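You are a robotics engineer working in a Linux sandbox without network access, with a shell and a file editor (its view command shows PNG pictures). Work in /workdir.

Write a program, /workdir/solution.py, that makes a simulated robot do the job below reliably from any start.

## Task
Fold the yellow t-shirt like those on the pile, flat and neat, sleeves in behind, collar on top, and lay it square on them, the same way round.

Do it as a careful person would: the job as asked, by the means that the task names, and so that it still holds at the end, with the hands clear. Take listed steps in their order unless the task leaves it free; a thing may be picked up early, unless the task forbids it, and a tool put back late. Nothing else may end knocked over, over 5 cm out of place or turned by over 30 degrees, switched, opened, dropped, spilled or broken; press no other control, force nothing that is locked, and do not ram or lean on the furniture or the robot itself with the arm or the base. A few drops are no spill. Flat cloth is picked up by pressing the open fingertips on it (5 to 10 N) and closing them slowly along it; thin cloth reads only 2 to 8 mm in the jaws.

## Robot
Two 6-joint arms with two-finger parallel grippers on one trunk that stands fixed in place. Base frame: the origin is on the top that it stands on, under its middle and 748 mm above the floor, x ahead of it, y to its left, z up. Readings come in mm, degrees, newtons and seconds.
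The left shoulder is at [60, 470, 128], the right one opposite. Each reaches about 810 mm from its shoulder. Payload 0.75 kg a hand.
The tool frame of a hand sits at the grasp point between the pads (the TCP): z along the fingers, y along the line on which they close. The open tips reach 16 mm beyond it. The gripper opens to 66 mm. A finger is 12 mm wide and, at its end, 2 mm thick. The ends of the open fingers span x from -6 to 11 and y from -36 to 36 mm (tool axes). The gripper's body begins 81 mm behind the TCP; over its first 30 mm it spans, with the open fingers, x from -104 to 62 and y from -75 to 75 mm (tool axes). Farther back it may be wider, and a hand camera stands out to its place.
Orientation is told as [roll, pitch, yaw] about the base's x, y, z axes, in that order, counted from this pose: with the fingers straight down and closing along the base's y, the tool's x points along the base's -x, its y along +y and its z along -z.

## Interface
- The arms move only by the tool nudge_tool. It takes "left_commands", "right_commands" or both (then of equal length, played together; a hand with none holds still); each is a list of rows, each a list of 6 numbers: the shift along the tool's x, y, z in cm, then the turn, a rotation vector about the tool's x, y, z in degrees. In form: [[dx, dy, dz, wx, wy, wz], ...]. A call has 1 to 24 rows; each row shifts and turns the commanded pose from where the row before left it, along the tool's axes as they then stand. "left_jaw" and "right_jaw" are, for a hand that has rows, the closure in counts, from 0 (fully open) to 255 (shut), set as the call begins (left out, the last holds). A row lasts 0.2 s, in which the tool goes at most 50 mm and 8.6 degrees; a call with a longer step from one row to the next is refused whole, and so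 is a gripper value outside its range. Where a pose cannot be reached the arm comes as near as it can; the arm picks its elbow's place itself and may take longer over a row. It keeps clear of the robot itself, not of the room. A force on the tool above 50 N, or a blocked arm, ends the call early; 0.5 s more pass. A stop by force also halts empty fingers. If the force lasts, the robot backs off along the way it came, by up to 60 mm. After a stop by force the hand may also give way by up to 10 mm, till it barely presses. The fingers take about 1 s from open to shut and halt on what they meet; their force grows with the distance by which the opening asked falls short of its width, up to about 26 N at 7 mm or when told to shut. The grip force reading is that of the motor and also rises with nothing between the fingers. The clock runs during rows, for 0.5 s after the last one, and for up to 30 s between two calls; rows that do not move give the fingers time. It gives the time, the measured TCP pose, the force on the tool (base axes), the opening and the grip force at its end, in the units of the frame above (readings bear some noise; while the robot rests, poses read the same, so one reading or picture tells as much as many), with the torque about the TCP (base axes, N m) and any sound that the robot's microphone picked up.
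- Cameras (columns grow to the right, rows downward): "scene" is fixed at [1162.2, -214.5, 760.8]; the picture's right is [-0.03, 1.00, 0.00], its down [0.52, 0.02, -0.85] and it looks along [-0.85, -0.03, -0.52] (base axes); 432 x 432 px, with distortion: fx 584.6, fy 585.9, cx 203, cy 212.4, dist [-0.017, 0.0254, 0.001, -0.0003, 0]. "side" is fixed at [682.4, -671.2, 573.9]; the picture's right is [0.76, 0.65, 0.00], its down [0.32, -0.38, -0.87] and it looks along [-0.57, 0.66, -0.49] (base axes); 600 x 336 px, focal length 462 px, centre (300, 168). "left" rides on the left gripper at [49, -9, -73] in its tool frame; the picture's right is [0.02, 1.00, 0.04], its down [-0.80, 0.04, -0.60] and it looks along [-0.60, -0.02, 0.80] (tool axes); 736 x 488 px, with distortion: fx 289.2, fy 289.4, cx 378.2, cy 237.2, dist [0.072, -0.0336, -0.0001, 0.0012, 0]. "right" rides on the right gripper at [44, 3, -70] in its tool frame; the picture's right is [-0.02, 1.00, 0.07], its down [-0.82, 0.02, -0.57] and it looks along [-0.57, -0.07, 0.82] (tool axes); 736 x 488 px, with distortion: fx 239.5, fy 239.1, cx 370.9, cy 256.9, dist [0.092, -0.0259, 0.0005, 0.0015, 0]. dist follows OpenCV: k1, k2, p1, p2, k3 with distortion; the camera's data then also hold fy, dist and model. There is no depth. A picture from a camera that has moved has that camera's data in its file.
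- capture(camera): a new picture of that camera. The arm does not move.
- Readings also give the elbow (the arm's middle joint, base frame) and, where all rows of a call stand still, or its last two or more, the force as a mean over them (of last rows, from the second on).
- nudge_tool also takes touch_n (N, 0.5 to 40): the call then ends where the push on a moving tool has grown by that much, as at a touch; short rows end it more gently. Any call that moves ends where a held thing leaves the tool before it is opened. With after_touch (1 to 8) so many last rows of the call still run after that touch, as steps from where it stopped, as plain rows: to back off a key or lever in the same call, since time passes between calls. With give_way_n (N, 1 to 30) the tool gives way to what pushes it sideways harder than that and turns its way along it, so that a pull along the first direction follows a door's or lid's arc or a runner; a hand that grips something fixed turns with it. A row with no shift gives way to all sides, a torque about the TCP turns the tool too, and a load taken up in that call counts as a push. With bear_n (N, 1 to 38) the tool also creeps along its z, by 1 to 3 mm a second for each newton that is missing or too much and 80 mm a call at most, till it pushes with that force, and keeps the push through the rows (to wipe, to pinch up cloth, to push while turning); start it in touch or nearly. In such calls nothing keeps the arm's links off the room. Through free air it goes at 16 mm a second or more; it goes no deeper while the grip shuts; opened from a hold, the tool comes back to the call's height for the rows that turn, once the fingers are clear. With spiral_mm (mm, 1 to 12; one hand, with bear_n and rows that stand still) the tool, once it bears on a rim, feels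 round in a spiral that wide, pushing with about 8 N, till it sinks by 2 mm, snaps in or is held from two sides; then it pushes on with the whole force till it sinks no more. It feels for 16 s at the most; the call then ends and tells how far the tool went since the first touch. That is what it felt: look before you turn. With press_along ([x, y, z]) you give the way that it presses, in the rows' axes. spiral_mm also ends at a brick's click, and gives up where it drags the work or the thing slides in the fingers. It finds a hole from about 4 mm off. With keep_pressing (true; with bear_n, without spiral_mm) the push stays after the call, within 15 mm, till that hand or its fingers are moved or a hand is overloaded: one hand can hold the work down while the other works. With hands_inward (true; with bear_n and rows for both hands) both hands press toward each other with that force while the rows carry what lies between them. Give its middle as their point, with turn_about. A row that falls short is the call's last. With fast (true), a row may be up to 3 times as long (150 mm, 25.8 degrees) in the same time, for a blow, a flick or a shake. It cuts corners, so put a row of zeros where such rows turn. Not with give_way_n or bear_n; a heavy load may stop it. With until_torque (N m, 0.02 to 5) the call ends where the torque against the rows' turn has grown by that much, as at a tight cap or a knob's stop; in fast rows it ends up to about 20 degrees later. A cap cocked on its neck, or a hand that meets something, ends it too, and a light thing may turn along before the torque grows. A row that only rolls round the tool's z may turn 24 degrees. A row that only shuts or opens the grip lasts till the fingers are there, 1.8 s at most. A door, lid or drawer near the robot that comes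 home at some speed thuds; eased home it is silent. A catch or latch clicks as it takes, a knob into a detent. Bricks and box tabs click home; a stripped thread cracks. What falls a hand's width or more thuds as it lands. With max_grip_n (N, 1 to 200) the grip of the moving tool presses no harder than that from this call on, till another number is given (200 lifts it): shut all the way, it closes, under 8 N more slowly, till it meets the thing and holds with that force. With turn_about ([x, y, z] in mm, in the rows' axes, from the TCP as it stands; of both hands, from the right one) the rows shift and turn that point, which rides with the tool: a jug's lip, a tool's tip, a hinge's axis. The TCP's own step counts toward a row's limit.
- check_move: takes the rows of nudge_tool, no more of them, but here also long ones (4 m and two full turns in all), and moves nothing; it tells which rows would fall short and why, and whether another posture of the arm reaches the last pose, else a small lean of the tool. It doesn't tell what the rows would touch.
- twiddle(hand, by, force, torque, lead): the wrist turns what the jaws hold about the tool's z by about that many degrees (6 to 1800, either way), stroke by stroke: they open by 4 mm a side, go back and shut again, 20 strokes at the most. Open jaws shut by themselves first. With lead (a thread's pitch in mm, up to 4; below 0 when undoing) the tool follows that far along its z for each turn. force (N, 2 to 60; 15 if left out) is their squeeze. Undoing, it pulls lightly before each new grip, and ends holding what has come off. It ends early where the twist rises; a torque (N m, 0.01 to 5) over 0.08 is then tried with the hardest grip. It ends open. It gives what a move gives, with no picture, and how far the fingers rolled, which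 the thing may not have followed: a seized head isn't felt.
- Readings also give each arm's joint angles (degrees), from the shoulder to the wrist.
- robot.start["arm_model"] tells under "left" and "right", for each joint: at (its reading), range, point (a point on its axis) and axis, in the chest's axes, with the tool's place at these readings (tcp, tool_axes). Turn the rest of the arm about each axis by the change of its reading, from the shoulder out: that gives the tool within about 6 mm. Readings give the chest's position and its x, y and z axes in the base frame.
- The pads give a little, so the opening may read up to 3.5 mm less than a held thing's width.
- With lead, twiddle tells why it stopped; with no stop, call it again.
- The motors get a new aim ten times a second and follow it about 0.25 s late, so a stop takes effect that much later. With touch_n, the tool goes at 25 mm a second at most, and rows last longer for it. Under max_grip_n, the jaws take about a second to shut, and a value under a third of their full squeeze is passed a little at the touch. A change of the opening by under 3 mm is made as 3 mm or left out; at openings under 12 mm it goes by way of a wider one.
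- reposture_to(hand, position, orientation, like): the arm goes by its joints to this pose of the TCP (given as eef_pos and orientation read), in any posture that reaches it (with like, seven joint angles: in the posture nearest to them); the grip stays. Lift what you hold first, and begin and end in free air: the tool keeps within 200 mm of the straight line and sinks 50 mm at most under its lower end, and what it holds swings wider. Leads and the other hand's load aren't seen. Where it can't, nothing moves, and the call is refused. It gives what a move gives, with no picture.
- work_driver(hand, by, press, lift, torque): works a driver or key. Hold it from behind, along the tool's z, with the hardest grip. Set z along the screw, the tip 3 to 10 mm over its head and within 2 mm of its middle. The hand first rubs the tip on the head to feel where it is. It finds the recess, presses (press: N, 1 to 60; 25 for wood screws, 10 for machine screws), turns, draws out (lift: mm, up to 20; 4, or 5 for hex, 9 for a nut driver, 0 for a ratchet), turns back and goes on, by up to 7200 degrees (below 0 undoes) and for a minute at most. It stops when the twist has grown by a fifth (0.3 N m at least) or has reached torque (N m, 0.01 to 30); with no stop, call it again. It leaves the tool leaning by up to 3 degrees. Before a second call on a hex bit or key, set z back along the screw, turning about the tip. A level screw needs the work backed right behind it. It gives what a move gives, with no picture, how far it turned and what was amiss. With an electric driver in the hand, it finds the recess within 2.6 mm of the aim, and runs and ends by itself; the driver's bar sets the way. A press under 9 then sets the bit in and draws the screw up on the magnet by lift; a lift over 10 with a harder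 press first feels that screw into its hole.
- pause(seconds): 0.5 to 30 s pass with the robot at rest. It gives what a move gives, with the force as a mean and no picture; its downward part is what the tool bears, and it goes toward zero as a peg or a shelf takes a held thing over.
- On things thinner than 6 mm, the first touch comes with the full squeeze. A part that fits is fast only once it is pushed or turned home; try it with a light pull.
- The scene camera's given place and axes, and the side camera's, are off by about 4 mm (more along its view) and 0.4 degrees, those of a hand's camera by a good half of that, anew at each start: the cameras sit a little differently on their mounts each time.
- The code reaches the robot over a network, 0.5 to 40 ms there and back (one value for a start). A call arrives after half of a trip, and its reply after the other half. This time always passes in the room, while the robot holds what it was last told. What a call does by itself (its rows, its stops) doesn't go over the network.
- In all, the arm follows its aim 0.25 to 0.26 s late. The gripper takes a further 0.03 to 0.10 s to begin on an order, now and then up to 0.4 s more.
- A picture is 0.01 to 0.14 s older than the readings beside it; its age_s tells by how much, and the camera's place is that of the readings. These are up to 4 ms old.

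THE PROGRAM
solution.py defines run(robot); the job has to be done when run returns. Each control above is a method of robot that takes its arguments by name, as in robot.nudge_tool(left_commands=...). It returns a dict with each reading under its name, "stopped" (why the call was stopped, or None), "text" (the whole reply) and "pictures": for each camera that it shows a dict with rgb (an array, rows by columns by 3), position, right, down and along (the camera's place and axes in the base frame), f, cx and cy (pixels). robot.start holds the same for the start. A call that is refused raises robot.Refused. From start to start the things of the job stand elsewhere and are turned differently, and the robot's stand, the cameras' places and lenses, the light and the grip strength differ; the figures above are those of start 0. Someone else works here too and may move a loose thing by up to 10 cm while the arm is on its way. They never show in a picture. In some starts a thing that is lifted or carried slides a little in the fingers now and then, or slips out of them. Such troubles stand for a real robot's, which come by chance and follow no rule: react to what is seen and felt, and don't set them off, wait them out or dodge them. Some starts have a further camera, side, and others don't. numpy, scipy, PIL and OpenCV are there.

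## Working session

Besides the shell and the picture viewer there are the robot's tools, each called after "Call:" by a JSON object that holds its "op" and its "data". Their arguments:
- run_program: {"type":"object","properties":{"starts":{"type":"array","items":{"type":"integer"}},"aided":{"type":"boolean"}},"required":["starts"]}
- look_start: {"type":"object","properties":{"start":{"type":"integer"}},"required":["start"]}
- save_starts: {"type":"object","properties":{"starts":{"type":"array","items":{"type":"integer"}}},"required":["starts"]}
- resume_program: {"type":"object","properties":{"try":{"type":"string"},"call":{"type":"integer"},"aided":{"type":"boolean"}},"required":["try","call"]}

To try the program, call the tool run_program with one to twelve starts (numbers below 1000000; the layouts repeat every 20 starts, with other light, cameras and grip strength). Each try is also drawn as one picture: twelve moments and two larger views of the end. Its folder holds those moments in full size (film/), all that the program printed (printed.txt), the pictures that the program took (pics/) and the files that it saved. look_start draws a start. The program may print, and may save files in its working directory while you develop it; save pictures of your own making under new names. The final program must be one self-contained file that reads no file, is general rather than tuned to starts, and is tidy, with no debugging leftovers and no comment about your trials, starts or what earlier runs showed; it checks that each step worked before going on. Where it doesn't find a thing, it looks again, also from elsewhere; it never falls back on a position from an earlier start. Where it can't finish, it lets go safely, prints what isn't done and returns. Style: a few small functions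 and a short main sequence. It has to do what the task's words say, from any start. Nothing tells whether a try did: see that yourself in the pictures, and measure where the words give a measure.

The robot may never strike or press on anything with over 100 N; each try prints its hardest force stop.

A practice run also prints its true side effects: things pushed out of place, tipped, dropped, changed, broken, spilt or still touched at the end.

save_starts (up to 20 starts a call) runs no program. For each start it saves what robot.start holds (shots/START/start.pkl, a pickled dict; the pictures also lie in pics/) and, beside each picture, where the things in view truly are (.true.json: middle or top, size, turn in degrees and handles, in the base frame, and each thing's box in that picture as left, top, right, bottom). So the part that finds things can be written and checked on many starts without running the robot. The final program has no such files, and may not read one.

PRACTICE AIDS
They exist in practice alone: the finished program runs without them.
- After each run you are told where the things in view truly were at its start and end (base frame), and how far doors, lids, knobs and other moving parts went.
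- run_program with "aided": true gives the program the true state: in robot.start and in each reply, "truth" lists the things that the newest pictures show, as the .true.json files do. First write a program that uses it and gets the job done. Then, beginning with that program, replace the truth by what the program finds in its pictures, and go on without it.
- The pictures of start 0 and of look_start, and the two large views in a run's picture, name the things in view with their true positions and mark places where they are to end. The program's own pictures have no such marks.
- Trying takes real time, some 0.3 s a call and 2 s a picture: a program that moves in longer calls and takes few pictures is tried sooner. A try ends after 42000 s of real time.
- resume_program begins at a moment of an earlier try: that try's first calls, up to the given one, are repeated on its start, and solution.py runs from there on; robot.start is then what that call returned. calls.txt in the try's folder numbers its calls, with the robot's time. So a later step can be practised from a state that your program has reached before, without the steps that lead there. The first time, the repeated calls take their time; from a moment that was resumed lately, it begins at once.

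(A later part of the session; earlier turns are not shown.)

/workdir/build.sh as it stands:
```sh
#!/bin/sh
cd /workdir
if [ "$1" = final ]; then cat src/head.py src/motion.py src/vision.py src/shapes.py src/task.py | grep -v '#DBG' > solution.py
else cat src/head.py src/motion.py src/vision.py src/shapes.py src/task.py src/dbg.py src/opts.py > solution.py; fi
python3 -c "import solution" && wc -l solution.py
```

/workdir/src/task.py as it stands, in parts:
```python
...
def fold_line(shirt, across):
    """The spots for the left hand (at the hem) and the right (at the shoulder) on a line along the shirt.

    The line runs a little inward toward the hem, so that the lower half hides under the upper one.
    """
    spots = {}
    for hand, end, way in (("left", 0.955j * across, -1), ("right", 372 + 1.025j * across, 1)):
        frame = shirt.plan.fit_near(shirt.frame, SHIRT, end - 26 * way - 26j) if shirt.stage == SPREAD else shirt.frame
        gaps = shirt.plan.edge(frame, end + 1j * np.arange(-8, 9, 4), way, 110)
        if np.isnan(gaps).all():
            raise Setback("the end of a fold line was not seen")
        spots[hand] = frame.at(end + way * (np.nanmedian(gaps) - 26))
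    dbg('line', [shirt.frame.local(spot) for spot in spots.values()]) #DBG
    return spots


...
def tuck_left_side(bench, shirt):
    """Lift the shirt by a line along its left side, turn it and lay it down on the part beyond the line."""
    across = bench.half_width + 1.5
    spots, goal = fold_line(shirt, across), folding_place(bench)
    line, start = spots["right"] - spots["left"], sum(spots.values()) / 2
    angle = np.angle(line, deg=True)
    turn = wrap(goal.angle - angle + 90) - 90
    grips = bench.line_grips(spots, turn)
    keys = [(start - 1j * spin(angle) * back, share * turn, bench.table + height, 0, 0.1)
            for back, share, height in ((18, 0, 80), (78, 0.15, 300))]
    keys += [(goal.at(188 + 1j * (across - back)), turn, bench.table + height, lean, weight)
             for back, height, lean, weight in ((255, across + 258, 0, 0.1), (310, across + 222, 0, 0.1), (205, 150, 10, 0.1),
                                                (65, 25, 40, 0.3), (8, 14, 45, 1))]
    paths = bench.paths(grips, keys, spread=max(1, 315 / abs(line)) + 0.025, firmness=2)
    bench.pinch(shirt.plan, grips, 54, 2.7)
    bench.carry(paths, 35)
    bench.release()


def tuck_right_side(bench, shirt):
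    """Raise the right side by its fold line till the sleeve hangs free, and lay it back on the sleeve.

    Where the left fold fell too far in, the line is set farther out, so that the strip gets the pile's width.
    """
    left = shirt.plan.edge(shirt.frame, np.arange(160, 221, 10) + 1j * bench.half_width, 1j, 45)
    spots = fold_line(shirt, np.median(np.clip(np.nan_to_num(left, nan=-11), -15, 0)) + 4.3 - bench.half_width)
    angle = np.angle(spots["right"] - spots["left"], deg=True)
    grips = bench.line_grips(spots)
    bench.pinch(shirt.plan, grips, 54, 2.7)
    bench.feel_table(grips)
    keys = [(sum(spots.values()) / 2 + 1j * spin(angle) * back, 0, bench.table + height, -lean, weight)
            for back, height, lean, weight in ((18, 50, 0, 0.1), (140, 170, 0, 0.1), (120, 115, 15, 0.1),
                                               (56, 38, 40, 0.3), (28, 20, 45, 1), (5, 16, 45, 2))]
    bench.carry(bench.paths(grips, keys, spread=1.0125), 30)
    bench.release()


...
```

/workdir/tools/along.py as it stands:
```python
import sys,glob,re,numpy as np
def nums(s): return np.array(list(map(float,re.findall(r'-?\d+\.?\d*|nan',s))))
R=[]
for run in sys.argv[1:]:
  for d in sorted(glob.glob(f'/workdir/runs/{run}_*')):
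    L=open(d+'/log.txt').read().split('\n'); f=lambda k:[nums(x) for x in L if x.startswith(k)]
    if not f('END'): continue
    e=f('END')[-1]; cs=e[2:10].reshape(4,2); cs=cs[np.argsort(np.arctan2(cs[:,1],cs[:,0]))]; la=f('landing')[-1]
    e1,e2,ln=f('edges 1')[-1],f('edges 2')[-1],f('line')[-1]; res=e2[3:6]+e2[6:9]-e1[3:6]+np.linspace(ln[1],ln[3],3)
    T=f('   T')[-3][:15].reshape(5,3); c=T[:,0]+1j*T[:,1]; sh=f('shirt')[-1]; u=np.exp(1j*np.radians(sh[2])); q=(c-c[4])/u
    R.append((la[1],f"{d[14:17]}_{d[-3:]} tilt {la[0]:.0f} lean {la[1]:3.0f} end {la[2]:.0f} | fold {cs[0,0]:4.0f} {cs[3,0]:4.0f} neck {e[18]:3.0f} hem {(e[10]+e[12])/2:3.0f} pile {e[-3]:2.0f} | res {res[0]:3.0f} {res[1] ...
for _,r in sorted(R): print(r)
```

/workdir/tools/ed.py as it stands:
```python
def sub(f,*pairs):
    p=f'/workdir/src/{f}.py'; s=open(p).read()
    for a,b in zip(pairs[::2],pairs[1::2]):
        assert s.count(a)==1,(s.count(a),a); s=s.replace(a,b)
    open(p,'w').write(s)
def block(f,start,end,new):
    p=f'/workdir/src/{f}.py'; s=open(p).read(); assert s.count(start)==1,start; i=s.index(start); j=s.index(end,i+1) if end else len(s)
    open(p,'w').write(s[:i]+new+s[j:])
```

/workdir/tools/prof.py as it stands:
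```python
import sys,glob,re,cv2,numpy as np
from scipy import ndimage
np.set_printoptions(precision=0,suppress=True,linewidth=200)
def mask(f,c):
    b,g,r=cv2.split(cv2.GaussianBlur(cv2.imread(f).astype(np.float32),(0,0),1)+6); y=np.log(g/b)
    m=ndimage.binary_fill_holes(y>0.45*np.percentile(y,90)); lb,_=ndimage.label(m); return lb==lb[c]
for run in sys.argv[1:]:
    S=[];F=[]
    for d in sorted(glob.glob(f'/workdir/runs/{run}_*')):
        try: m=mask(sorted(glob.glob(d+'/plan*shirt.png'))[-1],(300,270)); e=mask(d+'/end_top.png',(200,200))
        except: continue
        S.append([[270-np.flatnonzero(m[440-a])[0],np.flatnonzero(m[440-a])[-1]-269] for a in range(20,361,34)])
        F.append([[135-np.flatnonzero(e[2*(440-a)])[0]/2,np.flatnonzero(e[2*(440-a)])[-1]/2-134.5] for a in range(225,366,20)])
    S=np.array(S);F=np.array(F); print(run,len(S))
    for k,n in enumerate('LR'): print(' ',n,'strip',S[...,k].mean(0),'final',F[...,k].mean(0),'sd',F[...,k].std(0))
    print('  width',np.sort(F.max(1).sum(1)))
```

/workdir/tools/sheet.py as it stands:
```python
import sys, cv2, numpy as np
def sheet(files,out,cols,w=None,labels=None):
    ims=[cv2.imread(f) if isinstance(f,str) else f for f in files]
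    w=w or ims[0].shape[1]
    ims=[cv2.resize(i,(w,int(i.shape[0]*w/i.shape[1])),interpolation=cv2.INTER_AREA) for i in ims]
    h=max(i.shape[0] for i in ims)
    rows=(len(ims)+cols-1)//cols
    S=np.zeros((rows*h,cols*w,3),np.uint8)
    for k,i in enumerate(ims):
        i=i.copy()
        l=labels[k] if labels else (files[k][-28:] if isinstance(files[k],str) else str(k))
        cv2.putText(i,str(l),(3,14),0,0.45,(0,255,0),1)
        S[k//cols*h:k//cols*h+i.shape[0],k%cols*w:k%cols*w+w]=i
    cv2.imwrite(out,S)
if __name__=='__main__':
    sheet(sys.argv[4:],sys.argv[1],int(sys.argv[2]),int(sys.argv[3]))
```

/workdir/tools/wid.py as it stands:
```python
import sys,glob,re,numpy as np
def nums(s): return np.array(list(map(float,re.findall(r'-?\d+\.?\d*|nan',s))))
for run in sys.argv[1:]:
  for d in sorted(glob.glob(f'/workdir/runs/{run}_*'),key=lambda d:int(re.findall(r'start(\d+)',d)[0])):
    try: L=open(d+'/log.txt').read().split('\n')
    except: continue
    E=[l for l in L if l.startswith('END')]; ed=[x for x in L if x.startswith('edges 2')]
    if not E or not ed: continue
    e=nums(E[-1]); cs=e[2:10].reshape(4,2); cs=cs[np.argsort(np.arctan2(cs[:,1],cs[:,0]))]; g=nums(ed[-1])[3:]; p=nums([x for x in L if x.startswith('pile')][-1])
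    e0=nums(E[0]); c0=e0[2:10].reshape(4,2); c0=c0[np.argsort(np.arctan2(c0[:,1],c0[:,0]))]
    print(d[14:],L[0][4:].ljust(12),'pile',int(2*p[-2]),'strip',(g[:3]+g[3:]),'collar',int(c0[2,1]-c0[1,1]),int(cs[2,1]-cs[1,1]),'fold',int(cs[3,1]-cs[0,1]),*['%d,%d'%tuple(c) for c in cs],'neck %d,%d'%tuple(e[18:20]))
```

View /workdir/view/b.png

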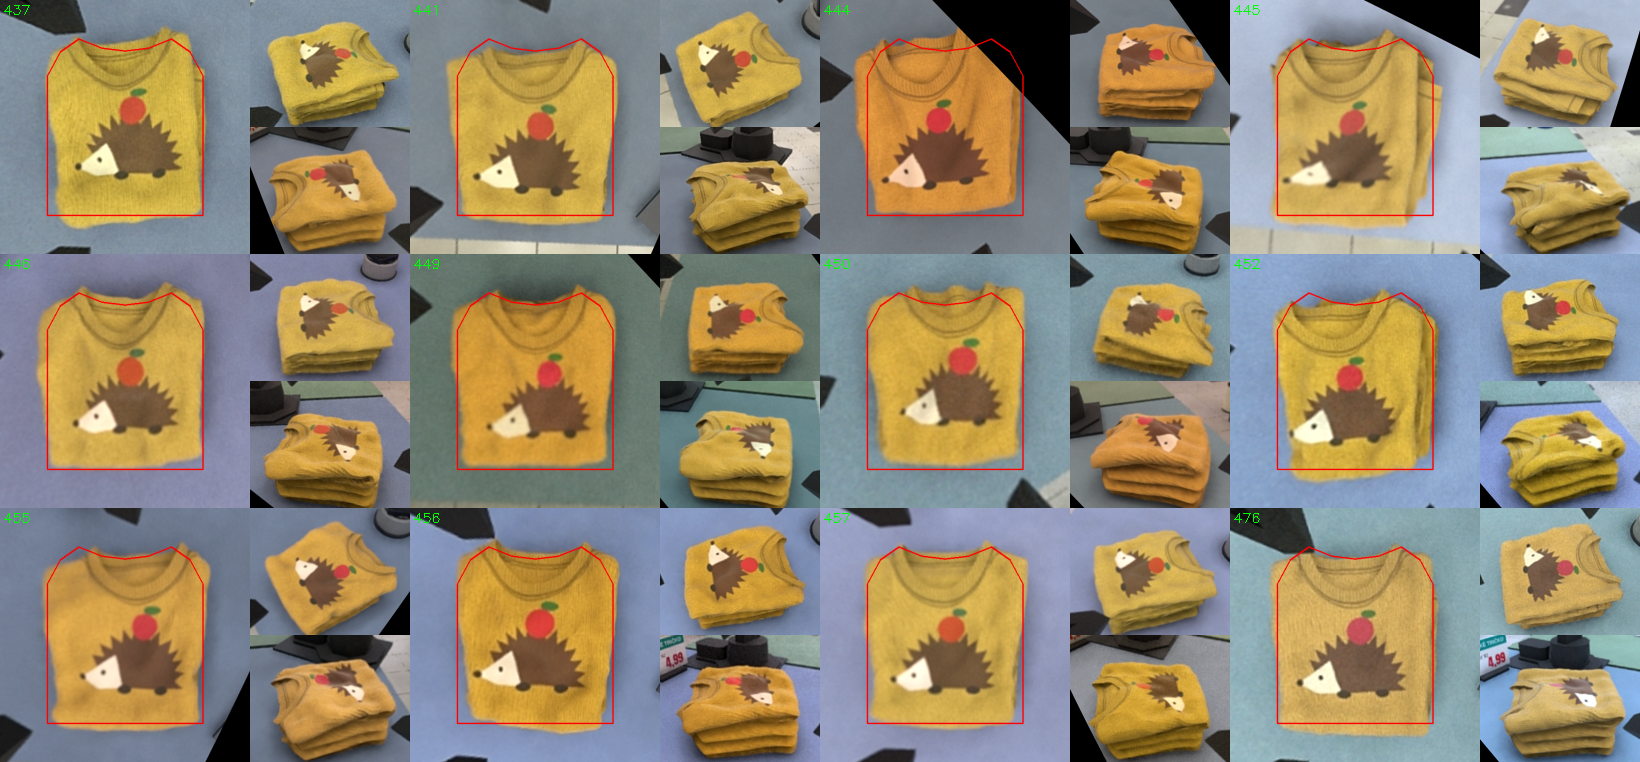

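```bash
cd /workdir && for n in 437 457 456 476 444 446 455 450; do f=runs/032_start$n/log.txt; i=$(grep -n "^line" $f | tail -1 | cut -d: -f1); echo $n $(tail -n +$i $f | grep -m1 "left leans" | cut -c11-) $(tail -n +$i $f | grep -m1 -B1 "^   T" | head -1 | cut -d' ' -f3- | cut -d'|' -f1) $(tail -n +$i $f | grep -m1 -B1 "^felt" | head -1 | cut -d'|' -f1 | grep -o "w .*") $(sed -n ${i}p $f) $(grep "^edges 1" $f | tail -1 | cut -c9-) $(grep "^edges 2" $f | tail -1| cut -c9-); done
```

```text
437 [[0 0 0] [0 0 22] [0 0 37] [0 0 37] [0 -7 37]] strain 0.00 l [328 -21 9] e [ 0 -1 -8] 1 Fz -0.1 w 3.9 w 3.9 line [(29,-79) (351,-85)] (260,-4) [76.5 77.5 78.5] (265,-1) [77.5 77.5 76.5] [75.5 71.5 74.5]
457 [[0 0 0] [0 0 22] [0 0 37] [0 0 37] [0 -7 37]] strain 0.00 l [325 -26 9] e [-1 -1 -4] 0 Fz -1.0 w 3.3 w 7.3 line [(34,-84) (350,-90)] (260,-5) [66.5 70.5 74.5] (260,-1) [79.5 76.5 78.5] [74.5 77.5 77.5]
456 [[0 0 0] [0 0 7] [0 0 22] [0 0 30] [0 -7 37]] strain 0.00 l [294 39 10] e [ 0 3 -4] 1 Fz 1.1 w 3.7 w 5.9 line [(31,-85) (349,-92)] (261,-6) [70.5 68.5 73.5] (263,4) [79.5 65.5 68.5] [69.5 71.5 76.5]
476 [[0 0 0] [0 0 0] [0 0 15] [0 0 30] [0 -7 37]] strain 0.00 l [293 44 10] e [-1 2 -3] 1 Fz 0.7 w 3.1 w 4.9 line [(30,-85) (350,-92)] (261,-6) [68.5 69.5 78.5] (264,0) [82.5 77.5 79.5] [80.5 79.5 79.5]
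444 [[0 0 0] [0 0 0] [0 0 15] [0 0 30] [0 0 37]] strain 0.00 l [258 28 11] e [ 5 1 -10] 2 Fz -0.1 w 4.9 w 5.3 line [(36,-86) (349,-92)] (260,-7) [71.5 69.5 70.5] (259,3) [77.5 75.5 76.5] [77.5 71.5 74.5]
446 [[0 0 0] [0 0 15] [0 0 30] [0 0 30] [0 0 37]] strain 0.00 l [274 2 13] e [ 2 1 -9] 1 Fz -0.1 w 3.4 w 5.6 line [(29,-83) (346,-89)] (258,-6) [69.5 70.5 75.5] (262,-5) [83.5 79.5 81.5] [87.5 78.5 85.5]
455 [[0 0 0] [0 0 0] [0 0 15] [0 0 30] [0 0 37]] strain 0.00 l [336 73 8] e [ 4 0 -4] 1 Fz -2.7 w 4.2 w 4.2 line [(32,-77) (352,-83)] (261,-5) [68.5 78.5 80.5] (265,-6) [76.5 78.5 79.5] [78.5 74.5 77.5]
450 [[0 0 0] [0 0 15] [0 0 30] [0 0 30] [0 -7 37]] strain 0.00 l [304 -5 8] e [ 3 1 -7] 1 Fz 0.3 w 3.9 w 3.9 line [(37,-85) (348,-91)] (257,-9) [48.5 65.5 82.5] (263,-4) [79.5 74.5 78.5] [63.5 66.5 75.5]
```

```bash
cd /workdir && cp -r src /tmp/src_032 && python3 - <<'E'
exec(open('tools/ed.py').read())
sub('task','bench.half_width + 1.5','bench.half_width + 5.5','nan=-11), -15, 0)) + 4.3 - bench.half_width','nan=-7), -11, 4)) - 4 - bench.half_width',
'0.955j * across','0.93j * across','1.025j * across','1.035j * across',
'''(120, 115, 15, 0.1),
                                               (56, 38, 40, 0.3), (28, 20, 45, 1), (5, 16, 45, 2))]''','''(120, 115, 20, 0.3),
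                                               (56, 40, 45, 1.5), (28, 23, 45, 2), (5, 17, 45, 2))]''')
E
./build.sh
```

```text
1062 solution.py
```

Call:
{"op": "run_program", "data": {"starts": [465,472,479,463,468,478,473,461,464,466,477,474], "aided": true}}

```text
start 465: the program ran to its end; ended at 311 s after 134 calls; force stops 0; side effects: none; picture: runs/033_start465/film.png
truly, at the start (base frame, mm): yellow t-shirt middle [419.0, -193.0, -3.0], its own corners (two of the hem, then the upper outer ends) [[228.0, -34.0, -4.0], [209.0, -333.0, -4.0], [435.0, -291.0, 16.0], [540.0, 23.0, -4.0]], the middle of its top edge [599.0, -213.0, -4.0], 98% lying open; folded yellow t-shirt middle [498.0, 200.0, 45.0], turned 91.0 degrees; folded yellow t-shirt middle [497.0, 192.0, 24.0], turned 92.0 degrees; folded yellow t-shirt middle [502.0, 200.0, 4.0], turned 89.0 degrees; price stand middle [112.0, 328.0, 50.0], turned 26.0 degrees
truly, at the end (base frame, mm): yellow t-shirt middle [515.0, 203.0, 67.0], its own corners (two of the hem, then the upper outer ends) [[431.0, 171.0, 68.0], [432.0, 233.0, 62.0], [473.0, 170.0, 75.0], [483.0, 230.0, 65.0]], the middle of its top edge [416.0, 191.0, 59.0], 28% lying open; price stand middle [112.0, 328.0, 50.0], turned 26.0 degrees; folded yellow t-shirt middle [498.0, 200.0, 45.0], turned 91.0 degrees; folded yellow t-shirt middle [497.0, 192.0, 24.0], turned 92.0 degrees; folded yellow t-shirt middle [502.0, 200.0, 4.0], turned 89.0 degrees

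start 472: the program ran to its end; ended at 302 s after 134 calls; force stops 0; side effects: none; picture: runs/033_start472/film.png
truly, at the start (base frame, mm): yellow t-shirt middle [408.0, -163.0, -6.0], its own corners (two of the hem, then the upper outer ends) [[188.0, -36.0, -8.0], [222.0, -335.0, -7.0], [525.0, -357.0, -3.0], [484.0, 76.0, -7.0]], the middle of its top edge [587.0, -145.0, -8.0], 100% lying open; folded yellow t-shirt middle [376.0, 230.0, 41.0], turned 102.0 degrees; folded yellow t-shirt middle [376.0, 222.0, 21.0], turned 103.0 degrees; folded yellow t-shirt middle [380.0, 229.0, 1.0], turned 101.0 degrees
truly, at the end (base frame, mm): yellow t-shirt middle [377.0, 232.0, 64.0], its own corners (two of the hem, then the upper outer ends) [[310.0, 170.0, 59.0], [290.0, 246.0, 60.0], [341.0, 215.0, 62.0], [318.0, 241.0, 64.0]], the middle of its top edge [279.0, 212.0, 55.0], 29% lying open; folded yellow t-shirt middle [376.0, 230.0, 41.0], turned 102.0 degrees; folded yellow t-shirt middle [376.0, 222.0, 21.0], turned 103.0 degrees; folded yellow t-shirt middle [380.0, 229.0, 1.0], turned 101.0 degrees

start 479: the program ran to its end; ended at 279 s after 126 calls; force stops 0; side effects: none; picture: runs/033_start479/film.png
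truly, at the start (base frame, mm): yellow t-shirt middle [439.0, -103.0, 2.0], its own corners (two of the hem, then the upper outer ends) [[241.0, 56.0, 1.0], [232.0, -245.0, 1.0], [520.0, -334.0, 3.0], [552.0, 122.0, 2.0]], the middle of its top edge [617.0, -113.0, 1.0], 100% lying open; folded yellow t-shirt middle [427.0, 272.0, 50.0], turned 81.0 degrees; folded yellow t-shirt middle [425.0, 267.0, 30.0], turned 82.0 degrees; folded yellow t-shirt middle [432.0, 273.0, 9.0], turned 80.0 degrees; price stand middle [197.0, 441.0, 55.0], turned 92.0 degrees
truly, at the end (base frame, mm): yellow t-shirt middle [437.0, 270.0, 73.0], its own corners (two of the hem, then the upper outer ends) [[356.0, 251.0, 68.0], [369.0, 327.0, 68.0], [383.0, 255.0, 79.0], [385.0, 305.0, 66.0]], the middle of its top edge [339.0, 288.0, 62.0], 29% lying open; price stand middle [197.0, 441.0, 55.0], turned 92.0 degrees; folded yellow t-shirt middle [427.0, 272.0, 50.0], turned 81.0 degrees; folded yellow t-shirt middle [425.0, 267.0, 30.0], turned 82.0 degrees; folded yellow t-shirt middle [432.0, 273.0, 9.0], turned 80.0 degrees

start 463: the program ran to its end; ended at 314 s after 136 calls; force stops 0; side effects: none; picture: runs/033_start463/film.png
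truly, at the start (base frame, mm): yellow t-shirt middle [398.0, -200.0, -2.0], its own corners (two of the hem, then the upper outer ends) [[205.0, -37.0, -3.0], [185.0, -337.0, -3.0], [486.0, -435.0, -2.0], [508.0, 21.0, 7.0]], the middle of its top edge [575.0, -209.0, -3.0], 100% lying open; folded yellow t-shirt middle [408.0, 197.0, 46.0], turned 96.0 degrees; folded yellow t-shirt middle [408.0, 188.0, 26.0], turned 97.0 degrees; folded yellow t-shirt middle [412.0, 195.0, 5.0], turned 95.0 degrees; price stand middle [94.0, 330.0, 51.0], turned 21.0 degrees
truly, at the end (base frame, mm): yellow t-shirt middle [409.0, 200.0, 68.0], its own corners (two of the hem, then the upper outer ends) [[333.0, 129.0, 59.0], [326.0, 224.0, 62.0], [351.0, 167.0, 75.0], [376.0, 230.0, 68.0]], the middle of its top edge [311.0, 185.0, 63.0], 28% lying open; folded yellow t-shirt middle [408.0, 197.0, 46.0], turned 96.0 degrees; folded yellow t-shirt middle [408.0, 188.0, 26.0], turned 97.0 degrees; price stand middle [94.0, 330.0, 51.0], turned 21.0 degrees; folded yellow t-shirt middle [412.0, 195.0, 5.0], turned 95.0 degrees

start 468: the program ran to its end; ended at 330 s after 145 calls; force stops 0; side effects: none; picture: runs/033_start468/film.png
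truly, at the start (base frame, mm): yellow t-shirt middle [348.0, -135.0, -5.0], its own corners (two of the hem, then the upper outer ends) [[98.0, -148.0, -6.0], [291.0, -372.0, -6.0], [576.0, -232.0, -6.0], [280.0, -76.0, 6.0]], the middle of its top edge [480.0, -8.0, -6.0], 94% lying open; folded yellow t-shirt middle [154.0, 187.0, 43.0], turned 118.0 degrees; folded yellow t-shirt middle [156.0, 183.0, 22.0], turned 119.0 degrees; folded yellow t-shirt middle [159.0, 192.0, 2.0], turned 117.0 degrees
truly, at the end (base frame, mm): yellow t-shirt middle [157.0, 197.0, 65.0], its own corners (two of the hem, then the upper outer ends) [[132.0, 74.0, 64.0], [83.0, 163.0, 66.0], [136.0, 142.0, 66.0], [113.0, 203.0, 62.0]], the middle of its top edge [61.0, 165.0, 61.0], 29% lying open; folded yellow t-shirt middle [155.0, 188.0, 43.0], turned 119.0 degrees; folded yellow t-shirt middle [157.0, 184.0, 22.0], turned 120.0 degrees; folded yellow t-shirt middle [159.0, 193.0, 2.0], turned 117.0 degrees

start 478: the program ran to its end; ended at 339 s after 150 calls; force stops 0; side effects: none; picture: runs/033_start478/film.png
truly, at the start (base frame, mm): yellow t-shirt middle [342.0, -121.0, -7.0], its own corners (two of the hem, then the upper outer ends) [[90.0, -127.0, -8.0], [281.0, -360.0, -8.0], [567.0, -223.0, -8.0], [298.0, -45.0, 7.0]], the middle of its top edge [474.0, 2.0, -8.0], 96% lying open; folded yellow t-shirt middle [162.0, 217.0, 41.0], turned 132.0 degrees; folded yellow t-shirt middle [166.0, 212.0, 21.0], turned 133.0 degrees; folded yellow t-shirt middle [165.0, 221.0, 0.0], turned 131.0 degrees
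truly, at the end (base frame, mm): yellow t-shirt middle [161.0, 218.0, 63.0], its own corners (two of the hem, then the upper outer ends) [[143.0, 132.0, 57.0], [88.0, 187.0, 65.0], [151.0, 166.0, 66.0], [120.0, 165.0, 58.0]], the middle of its top edge [75.0, 169.0, 51.0], 31% lying open; folded yellow t-shirt middle [164.0, 219.0, 41.0], turned 133.0 degrees; folded yellow t-shirt middle [167.0, 213.0, 21.0], turned 134.0 degrees; folded yellow t-shirt middle [166.0, 222.0, 0.0], turned 131.0 degrees

start 473: the program ran to its end; ended at 304 s after 134 calls; force stops 0; side effects: none; picture: runs/033_start473/film.png
truly, at the start (base frame, mm): yellow t-shirt middle [338.0, -126.0, -6.0], its own corners (two of the hem, then the upper outer ends) [[83.0, -143.0, -6.0], [271.0, -233.0, 1.0], [558.0, -250.0, -7.0], [272.0, 111.0, -6.0]], the middle of its top edge [477.0, -20.0, -7.0], 96% lying open; folded yellow t-shirt middle [100.0, 198.0, 42.0], turned 108.0 degrees; folded yellow t-shirt middle [103.0, 195.0, 21.0], turned 109.0 degrees; folded yellow t-shirt middle [106.0, 203.0, 1.0], turned 107.0 degrees
truly, at the end (base frame, mm): yellow t-shirt middle [108.0, 203.0, 65.0], its own corners (two of the hem, then the upper outer ends) [[44.0, 134.0, 63.0], [25.0, 243.0, 55.0], [74.0, 155.0, 74.0], [70.0, 187.0, 57.0]], the middle of its top edge [19.0, 166.0, 54.0], 30% lying open; folded yellow t-shirt middle [100.0, 198.0, 42.0], turned 108.0 degrees; folded yellow t-shirt middle [103.0, 195.0, 21.0], turned 109.0 degrees; folded yellow t-shirt middle [106.0, 203.0, 1.0], turned 107.0 degrees

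start 461: the program ran to its end; ended at 301 s after 135 calls; force stops 0; side effects: none; picture: runs/033_start461/film.png
truly, at the start (base frame, mm): yellow t-shirt middle [353.0, -143.0, -6.0], its own corners (two of the hem, then the upper outer ends) [[99.0, -159.0, -7.0], [292.0, -390.0, -6.0], [578.0, -255.0, -5.0], [282.0, 98.0, -5.0]], the middle of its top edge [491.0, -27.0, -7.0], 100% lying open; folded yellow t-shirt middle [168.0, 196.0, 42.0], turned 132.0 degrees; folded yellow t-shirt middle [171.0, 190.0, 22.0], turned 133.0 degrees; folded yellow t-shirt middle [170.0, 200.0, 1.0], turned 131.0 degrees
truly, at the end (base frame, mm): yellow t-shirt middle [173.0, 204.0, 65.0], its own corners (two of the hem, then the upper outer ends) [[145.0, 107.0, 62.0], [86.0, 185.0, 57.0], [131.0, 165.0, 65.0], [128.0, 184.0, 58.0]], the middle of its top edge [101.0, 147.0, 55.0], 29% lying open; folded yellow t-shirt middle [169.0, 197.0, 42.0], turned 133.0 degrees; folded yellow t-shirt middle [173.0, 191.0, 22.0], turned 134.0 degrees; folded yellow t-shirt middle [172.0, 201.0, 1.0], turned 131.0 degrees

start 464: the program ran to its end; ended at 308 s after 135 calls; force stops 0; side effects: none; picture: runs/033_start464/film.png
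truly, at the start (base frame, mm): yellow t-shirt middle [292.0, -186.0, -2.0], its own corners (two of the hem, then the upper outer ends) [[78.0, -48.0, -3.0], [96.0, -348.0, -2.0], [407.0, -410.0, -1.0], [379.0, 50.0, -1.0]], the middle of its top edge [472.0, -175.0, -3.0], 100% lying open; folded yellow t-shirt middle [223.0, 193.0, 46.0], turned 81.0 degrees; folded yellow t-shirt middle [223.0, 188.0, 26.0], turned 82.0 degrees; folded yellow t-shirt middle [230.0, 194.0, 6.0], turned 79.0 degrees
truly, at the end (base frame, mm): yellow t-shirt middle [224.0, 187.0, 70.0], its own corners (two of the hem, then the upper outer ends) [[138.0, 158.0, 63.0], [151.0, 233.0, 78.0], [169.0, 168.0, 72.0], [192.0, 216.0, 64.0]], the middle of its top edge [128.0, 188.0, 64.0], 28% lying open; folded yellow t-shirt middle [223.0, 193.0, 46.0], turned 81.0 degrees; folded yellow t-shirt middle [223.0, 188.0, 26.0], turned 82.0 degrees; folded yellow t-shirt middle [230.0, 194.0, 6.0], turned 79.0 degrees

start 466: the program ran to its end; ended at 295 s after 131 calls; force stops 0; side effects: none; picture: runs/033_start466/film.png
truly, at the start (base frame, mm): yellow t-shirt middle [303.0, -195.0, -1.0], its own corners (two of the hem, then the upper outer ends) [[90.0, -56.0, -1.0], [106.0, -356.0, -1.0], [416.0, -420.0, 0.0], [391.0, 40.0, 0.0]], the middle of its top edge [483.0, -185.0, -1.0], 100% lying open; folded yellow t-shirt middle [245.0, 168.0, 48.0], turned 73.0 degrees; folded yellow t-shirt middle [246.0, 164.0, 27.0], turned 74.0 degrees; folded yellow t-shirt middle [253.0, 168.0, 7.0], turned 71.0 degrees
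truly, at the end (base frame, mm): yellow t-shirt middle [254.0, 169.0, 71.0], its own corners (two of the hem, then the upper outer ends) [[174.0, 162.0, 63.0], [198.0, 236.0, 67.0], [187.0, 161.0, 73.0], [222.0, 195.0, 68.0]], the middle of its top edge [160.0, 189.0, 62.0], 29% lying open; folded yellow t-shirt middle [245.0, 168.0, 48.0], turned 73.0 degrees; folded yellow t-shirt middle [246.0, 164.0, 27.0], turned 74.0 degrees; folded yellow t-shirt middle [253.0, 168.0, 7.0], turned 71.0 degrees

start 477: the program ran to its end; ended at 284 s after 127 calls; force stops 0; side effects: none; picture: runs/033_start477/film.png
truly, at the start (base frame, mm): yellow t-shirt middle [290.0, -190.0, -2.0], its own corners (two of the hem, then the upper outer ends) [[80.0, -48.0, -3.0], [92.0, -349.0, -2.0], [401.0, -416.0, -2.0], [382.0, 44.0, -2.0]], the middle of its top edge [470.0, -183.0, -3.0], 100% lying open; folded yellow t-shirt middle [212.0, 150.0, 46.0], turned 119.0 degrees; folded yellow t-shirt middle [215.0, 146.0, 25.0], turned 120.0 degrees; folded yellow t-shirt middle [217.0, 152.0, 5.0], turned 117.0 degrees
truly, at the end (base frame, mm): yellow t-shirt middle [215.0, 156.0, 69.0], its own corners (two of the hem, then the upper outer ends) [[173.0, 71.0, 67.0], [130.0, 156.0, 70.0], [166.0, 127.0, 74.0], [184.0, 153.0, 73.0]], the middle of its top edge [133.0, 100.0, 58.0], 30% lying open; folded yellow t-shirt middle [212.0, 150.0, 46.0], turned 119.0 degrees; folded yellow t-shirt middle [215.0, 146.0, 25.0], turned 120.0 degrees; folded yellow t-shirt middle [217.0, 152.0, 5.0], turned 117.0 degrees

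start 474: the program ran to its end; ended at 306 s after 134 calls; force stops 0; side effects: none; picture: runs/033_start474/film.png
truly, at the start (base frame, mm): yellow t-shirt middle [292.0, -193.0, -1.0], its own corners (two of the hem, then the upper outer ends) [[83.0, -48.0, -1.0], [91.0, -349.0, 0.0], [400.0, -420.0, 0.0], [387.0, 40.0, 0.0]], the middle of its top edge [472.0, -188.0, -1.0], 100% lying open; folded yellow t-shirt middle [355.0, 187.0, 48.0], turned 90.0 degrees; folded yellow t-shirt middle [353.0, 182.0, 27.0], turned 92.0 degrees; folded yellow t-shirt middle [359.0, 189.0, 7.0], turned 89.0 degrees
truly, at the end (base frame, mm): yellow t-shirt middle [356.0, 184.0, 72.0], its own corners (two of the hem, then the upper outer ends) [[284.0, 153.0, 60.0], [291.0, 223.0, 62.0], [297.0, 159.0, 71.0], [300.0, 200.0, 63.0]], the middle of its top edge [250.0, 175.0, 56.0], 30% lying open; folded yellow t-shirt middle [355.0, 187.0, 48.0], turned 90.0 degrees; folded yellow t-shirt middle [353.0, 182.0, 27.0], turned 92.0 degrees; folded yellow t-shirt middle [359.0, 189.0, 7.0], turned 89.0 degrees
```

```bash
cd /workdir && python3 tools/rep.py 033 end; python3 tools/wid.py 033 | cut -c10-; python3 tools/along.py 033 | cut -c5-; python3 tools/prof.py 033; grep -E "^(SETB)" runs/033_*/log.txt | cut -c15- | tr '\n' ' '
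```

```text
461              pile 161 strip [164. 168. 183.] collar 195 201 fold 162 -98,-76 65,-109 79,92 -88,86 neck 84,-10
463              pile 163 strip [156. 158. 170.] collar 174 178 fold 149 -81,-78 94,-89 64,89 -86,71 neck 98,2
464              pile 163 strip [160. 158. 173.] collar 186 187 fold 160 -78,-82 90,-83 72,104 -94,78 neck 93,20
465              pile 161 strip [156. 162. 169.] collar 171 177 fold 149 -100,-80 82,-86 63,91 -104,69 neck 82,8
466              pile 162 strip [161. 160. 176.] collar 188 192 fold 164 -89,-82 83,-96 68,96 -92,82 neck 87,5
468              pile 162 strip [156. 157. 165.] collar 197 204 fold 152 -88,-88 77,-107 70,97 -87,64 neck 93,-25
472              pile 162 strip [158. 163. 173.] collar 179 177 fold 163 -80,-87 93,-86 86,91 -87,76 neck 99,-3
473              pile 161 strip [164. 162. 167.] collar 184 186 fold 160 -98,-79 79,-92 81,94 -89,81 neck 87,5
474              pile 162 strip [148. 155. 168.] collar 194 195 fold 150 -79,-74 96,-91 83,104 -88,76 neck 105,12
477              pile 159 strip [170. 168. 175.] collar 177 192 fold 168 -90,-88 85,-95 78,97 -89,80 neck 93,5
478              pile 163 strip [160. 162. 175.] collar 206 205 fold 152 -88,-81 84,-107 90,98 -83,71 neck 99,-24
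479              pile 162 strip [155. 154. 170.] collar 186 187 fold 156 -96,-76 75,-95 78,92 -92,80 neck 89,-2
465 tilt 38 lean -60 end 37 | fold -100 -104 neck  82 hem  66 pile  0 | res  -4   0  -6 flaps L  29 -46 R   7 -31 top 31 | sh L  83 R  94
479 tilt 45 lean -45 end 35 | fold  -96  -92 neck  89 hem  66 pile -0 | res  -6 -10  -8 flaps L  19 -53 R  20 -33 top 37 | sh L  94 R  93
472 tilt 38 lean -38 end 34 | fold  -80  -87 neck  99 hem  79 pile  4 | res   6  -0  -4 flaps L  17 -43 R  24 -15 top 37 | sh L  94 R  83
463 tilt 38 lean -30 end 32 | fold  -81  -86 neck  98 hem  80 pile  2 | res   4  -8   2 flaps L  28 -44 R  15 -27 top 31 | sh L  87 R  91
478 tilt 38 lean -22 end 31 | fold  -88  -83 neck  99 hem  76 pile  0 | res  10  -4  -6 flaps L  33 -16 R  24 -33 top 30 | sh L 122 R  83
461 tilt 38 lean -15 end 30 | fold  -98  -88 neck  84 hem  74 pile  2 | res   6   2  -0 flaps L  30 -38 R  27 -25 top 39 | sh L 102 R  99
474 tilt 38 lean   8 end 27 | fold  -79  -88 neck 105 hem  68 pile  4 | res  -2  -4  -4 flaps L  14 -59 R  15 -31 top 35 | sh L  92 R 103
468 tilt 38 lean  15 end 26 | fold  -88  -87 neck  93 hem  75 pile -0 | res  -6  -7 -12 flaps L  49 -42 R   7 -43 top 29 | sh L 122 R  82
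477 tilt 38 lean  15 end 26 | fold  -90  -89 neck  93 hem  70 pile  1 | res  14   4  -4 flaps L  38 -49 R  34 -19 top 32 | sh L  92 R 100
464 tilt 38 lean  45 end 21 | fold  -78  -94 neck  93 hem  78 pile  1 | res   2  -6  -6 flaps L  16 -50 R  52 -31 top 29 | sh L  84 R 103
466 tilt 38 lean  45 end 21 | fold  -89  -92 neck  87 hem  66 pile -1 | res   6  -5   2 flaps L  32 -37 R  57 -44 top 28 | sh L  91 R 101
473 tilt 38 lean  45 end 21 | fold  -98  -89 neck  87 hem  65 pile -1 | res   6  -2  -4 flaps L  29 -55 R  39 -39 top 36 | sh L  89 R  97
033 12
  L strip [80. 80. 79. 79. 80. 81. 82. 82. 84. 85. 87.] final [80. 83. 85. 88. 92. 94. 95. 95.] sd [4. 4. 5. 5. 5. 5. 4. 7.]
  R strip [81. 81. 80. 80. 81. 81. 82. 83. 84. 86. 88.] final [81. 83. 85. 87. 89. 91. 93. 93.] sd [4. 4. 5. 5. 5. 5. 6. 6.]
  width [175. 180. 186. 188. 190. 190. 191. 191. 192. 196. 199. 206.]
```

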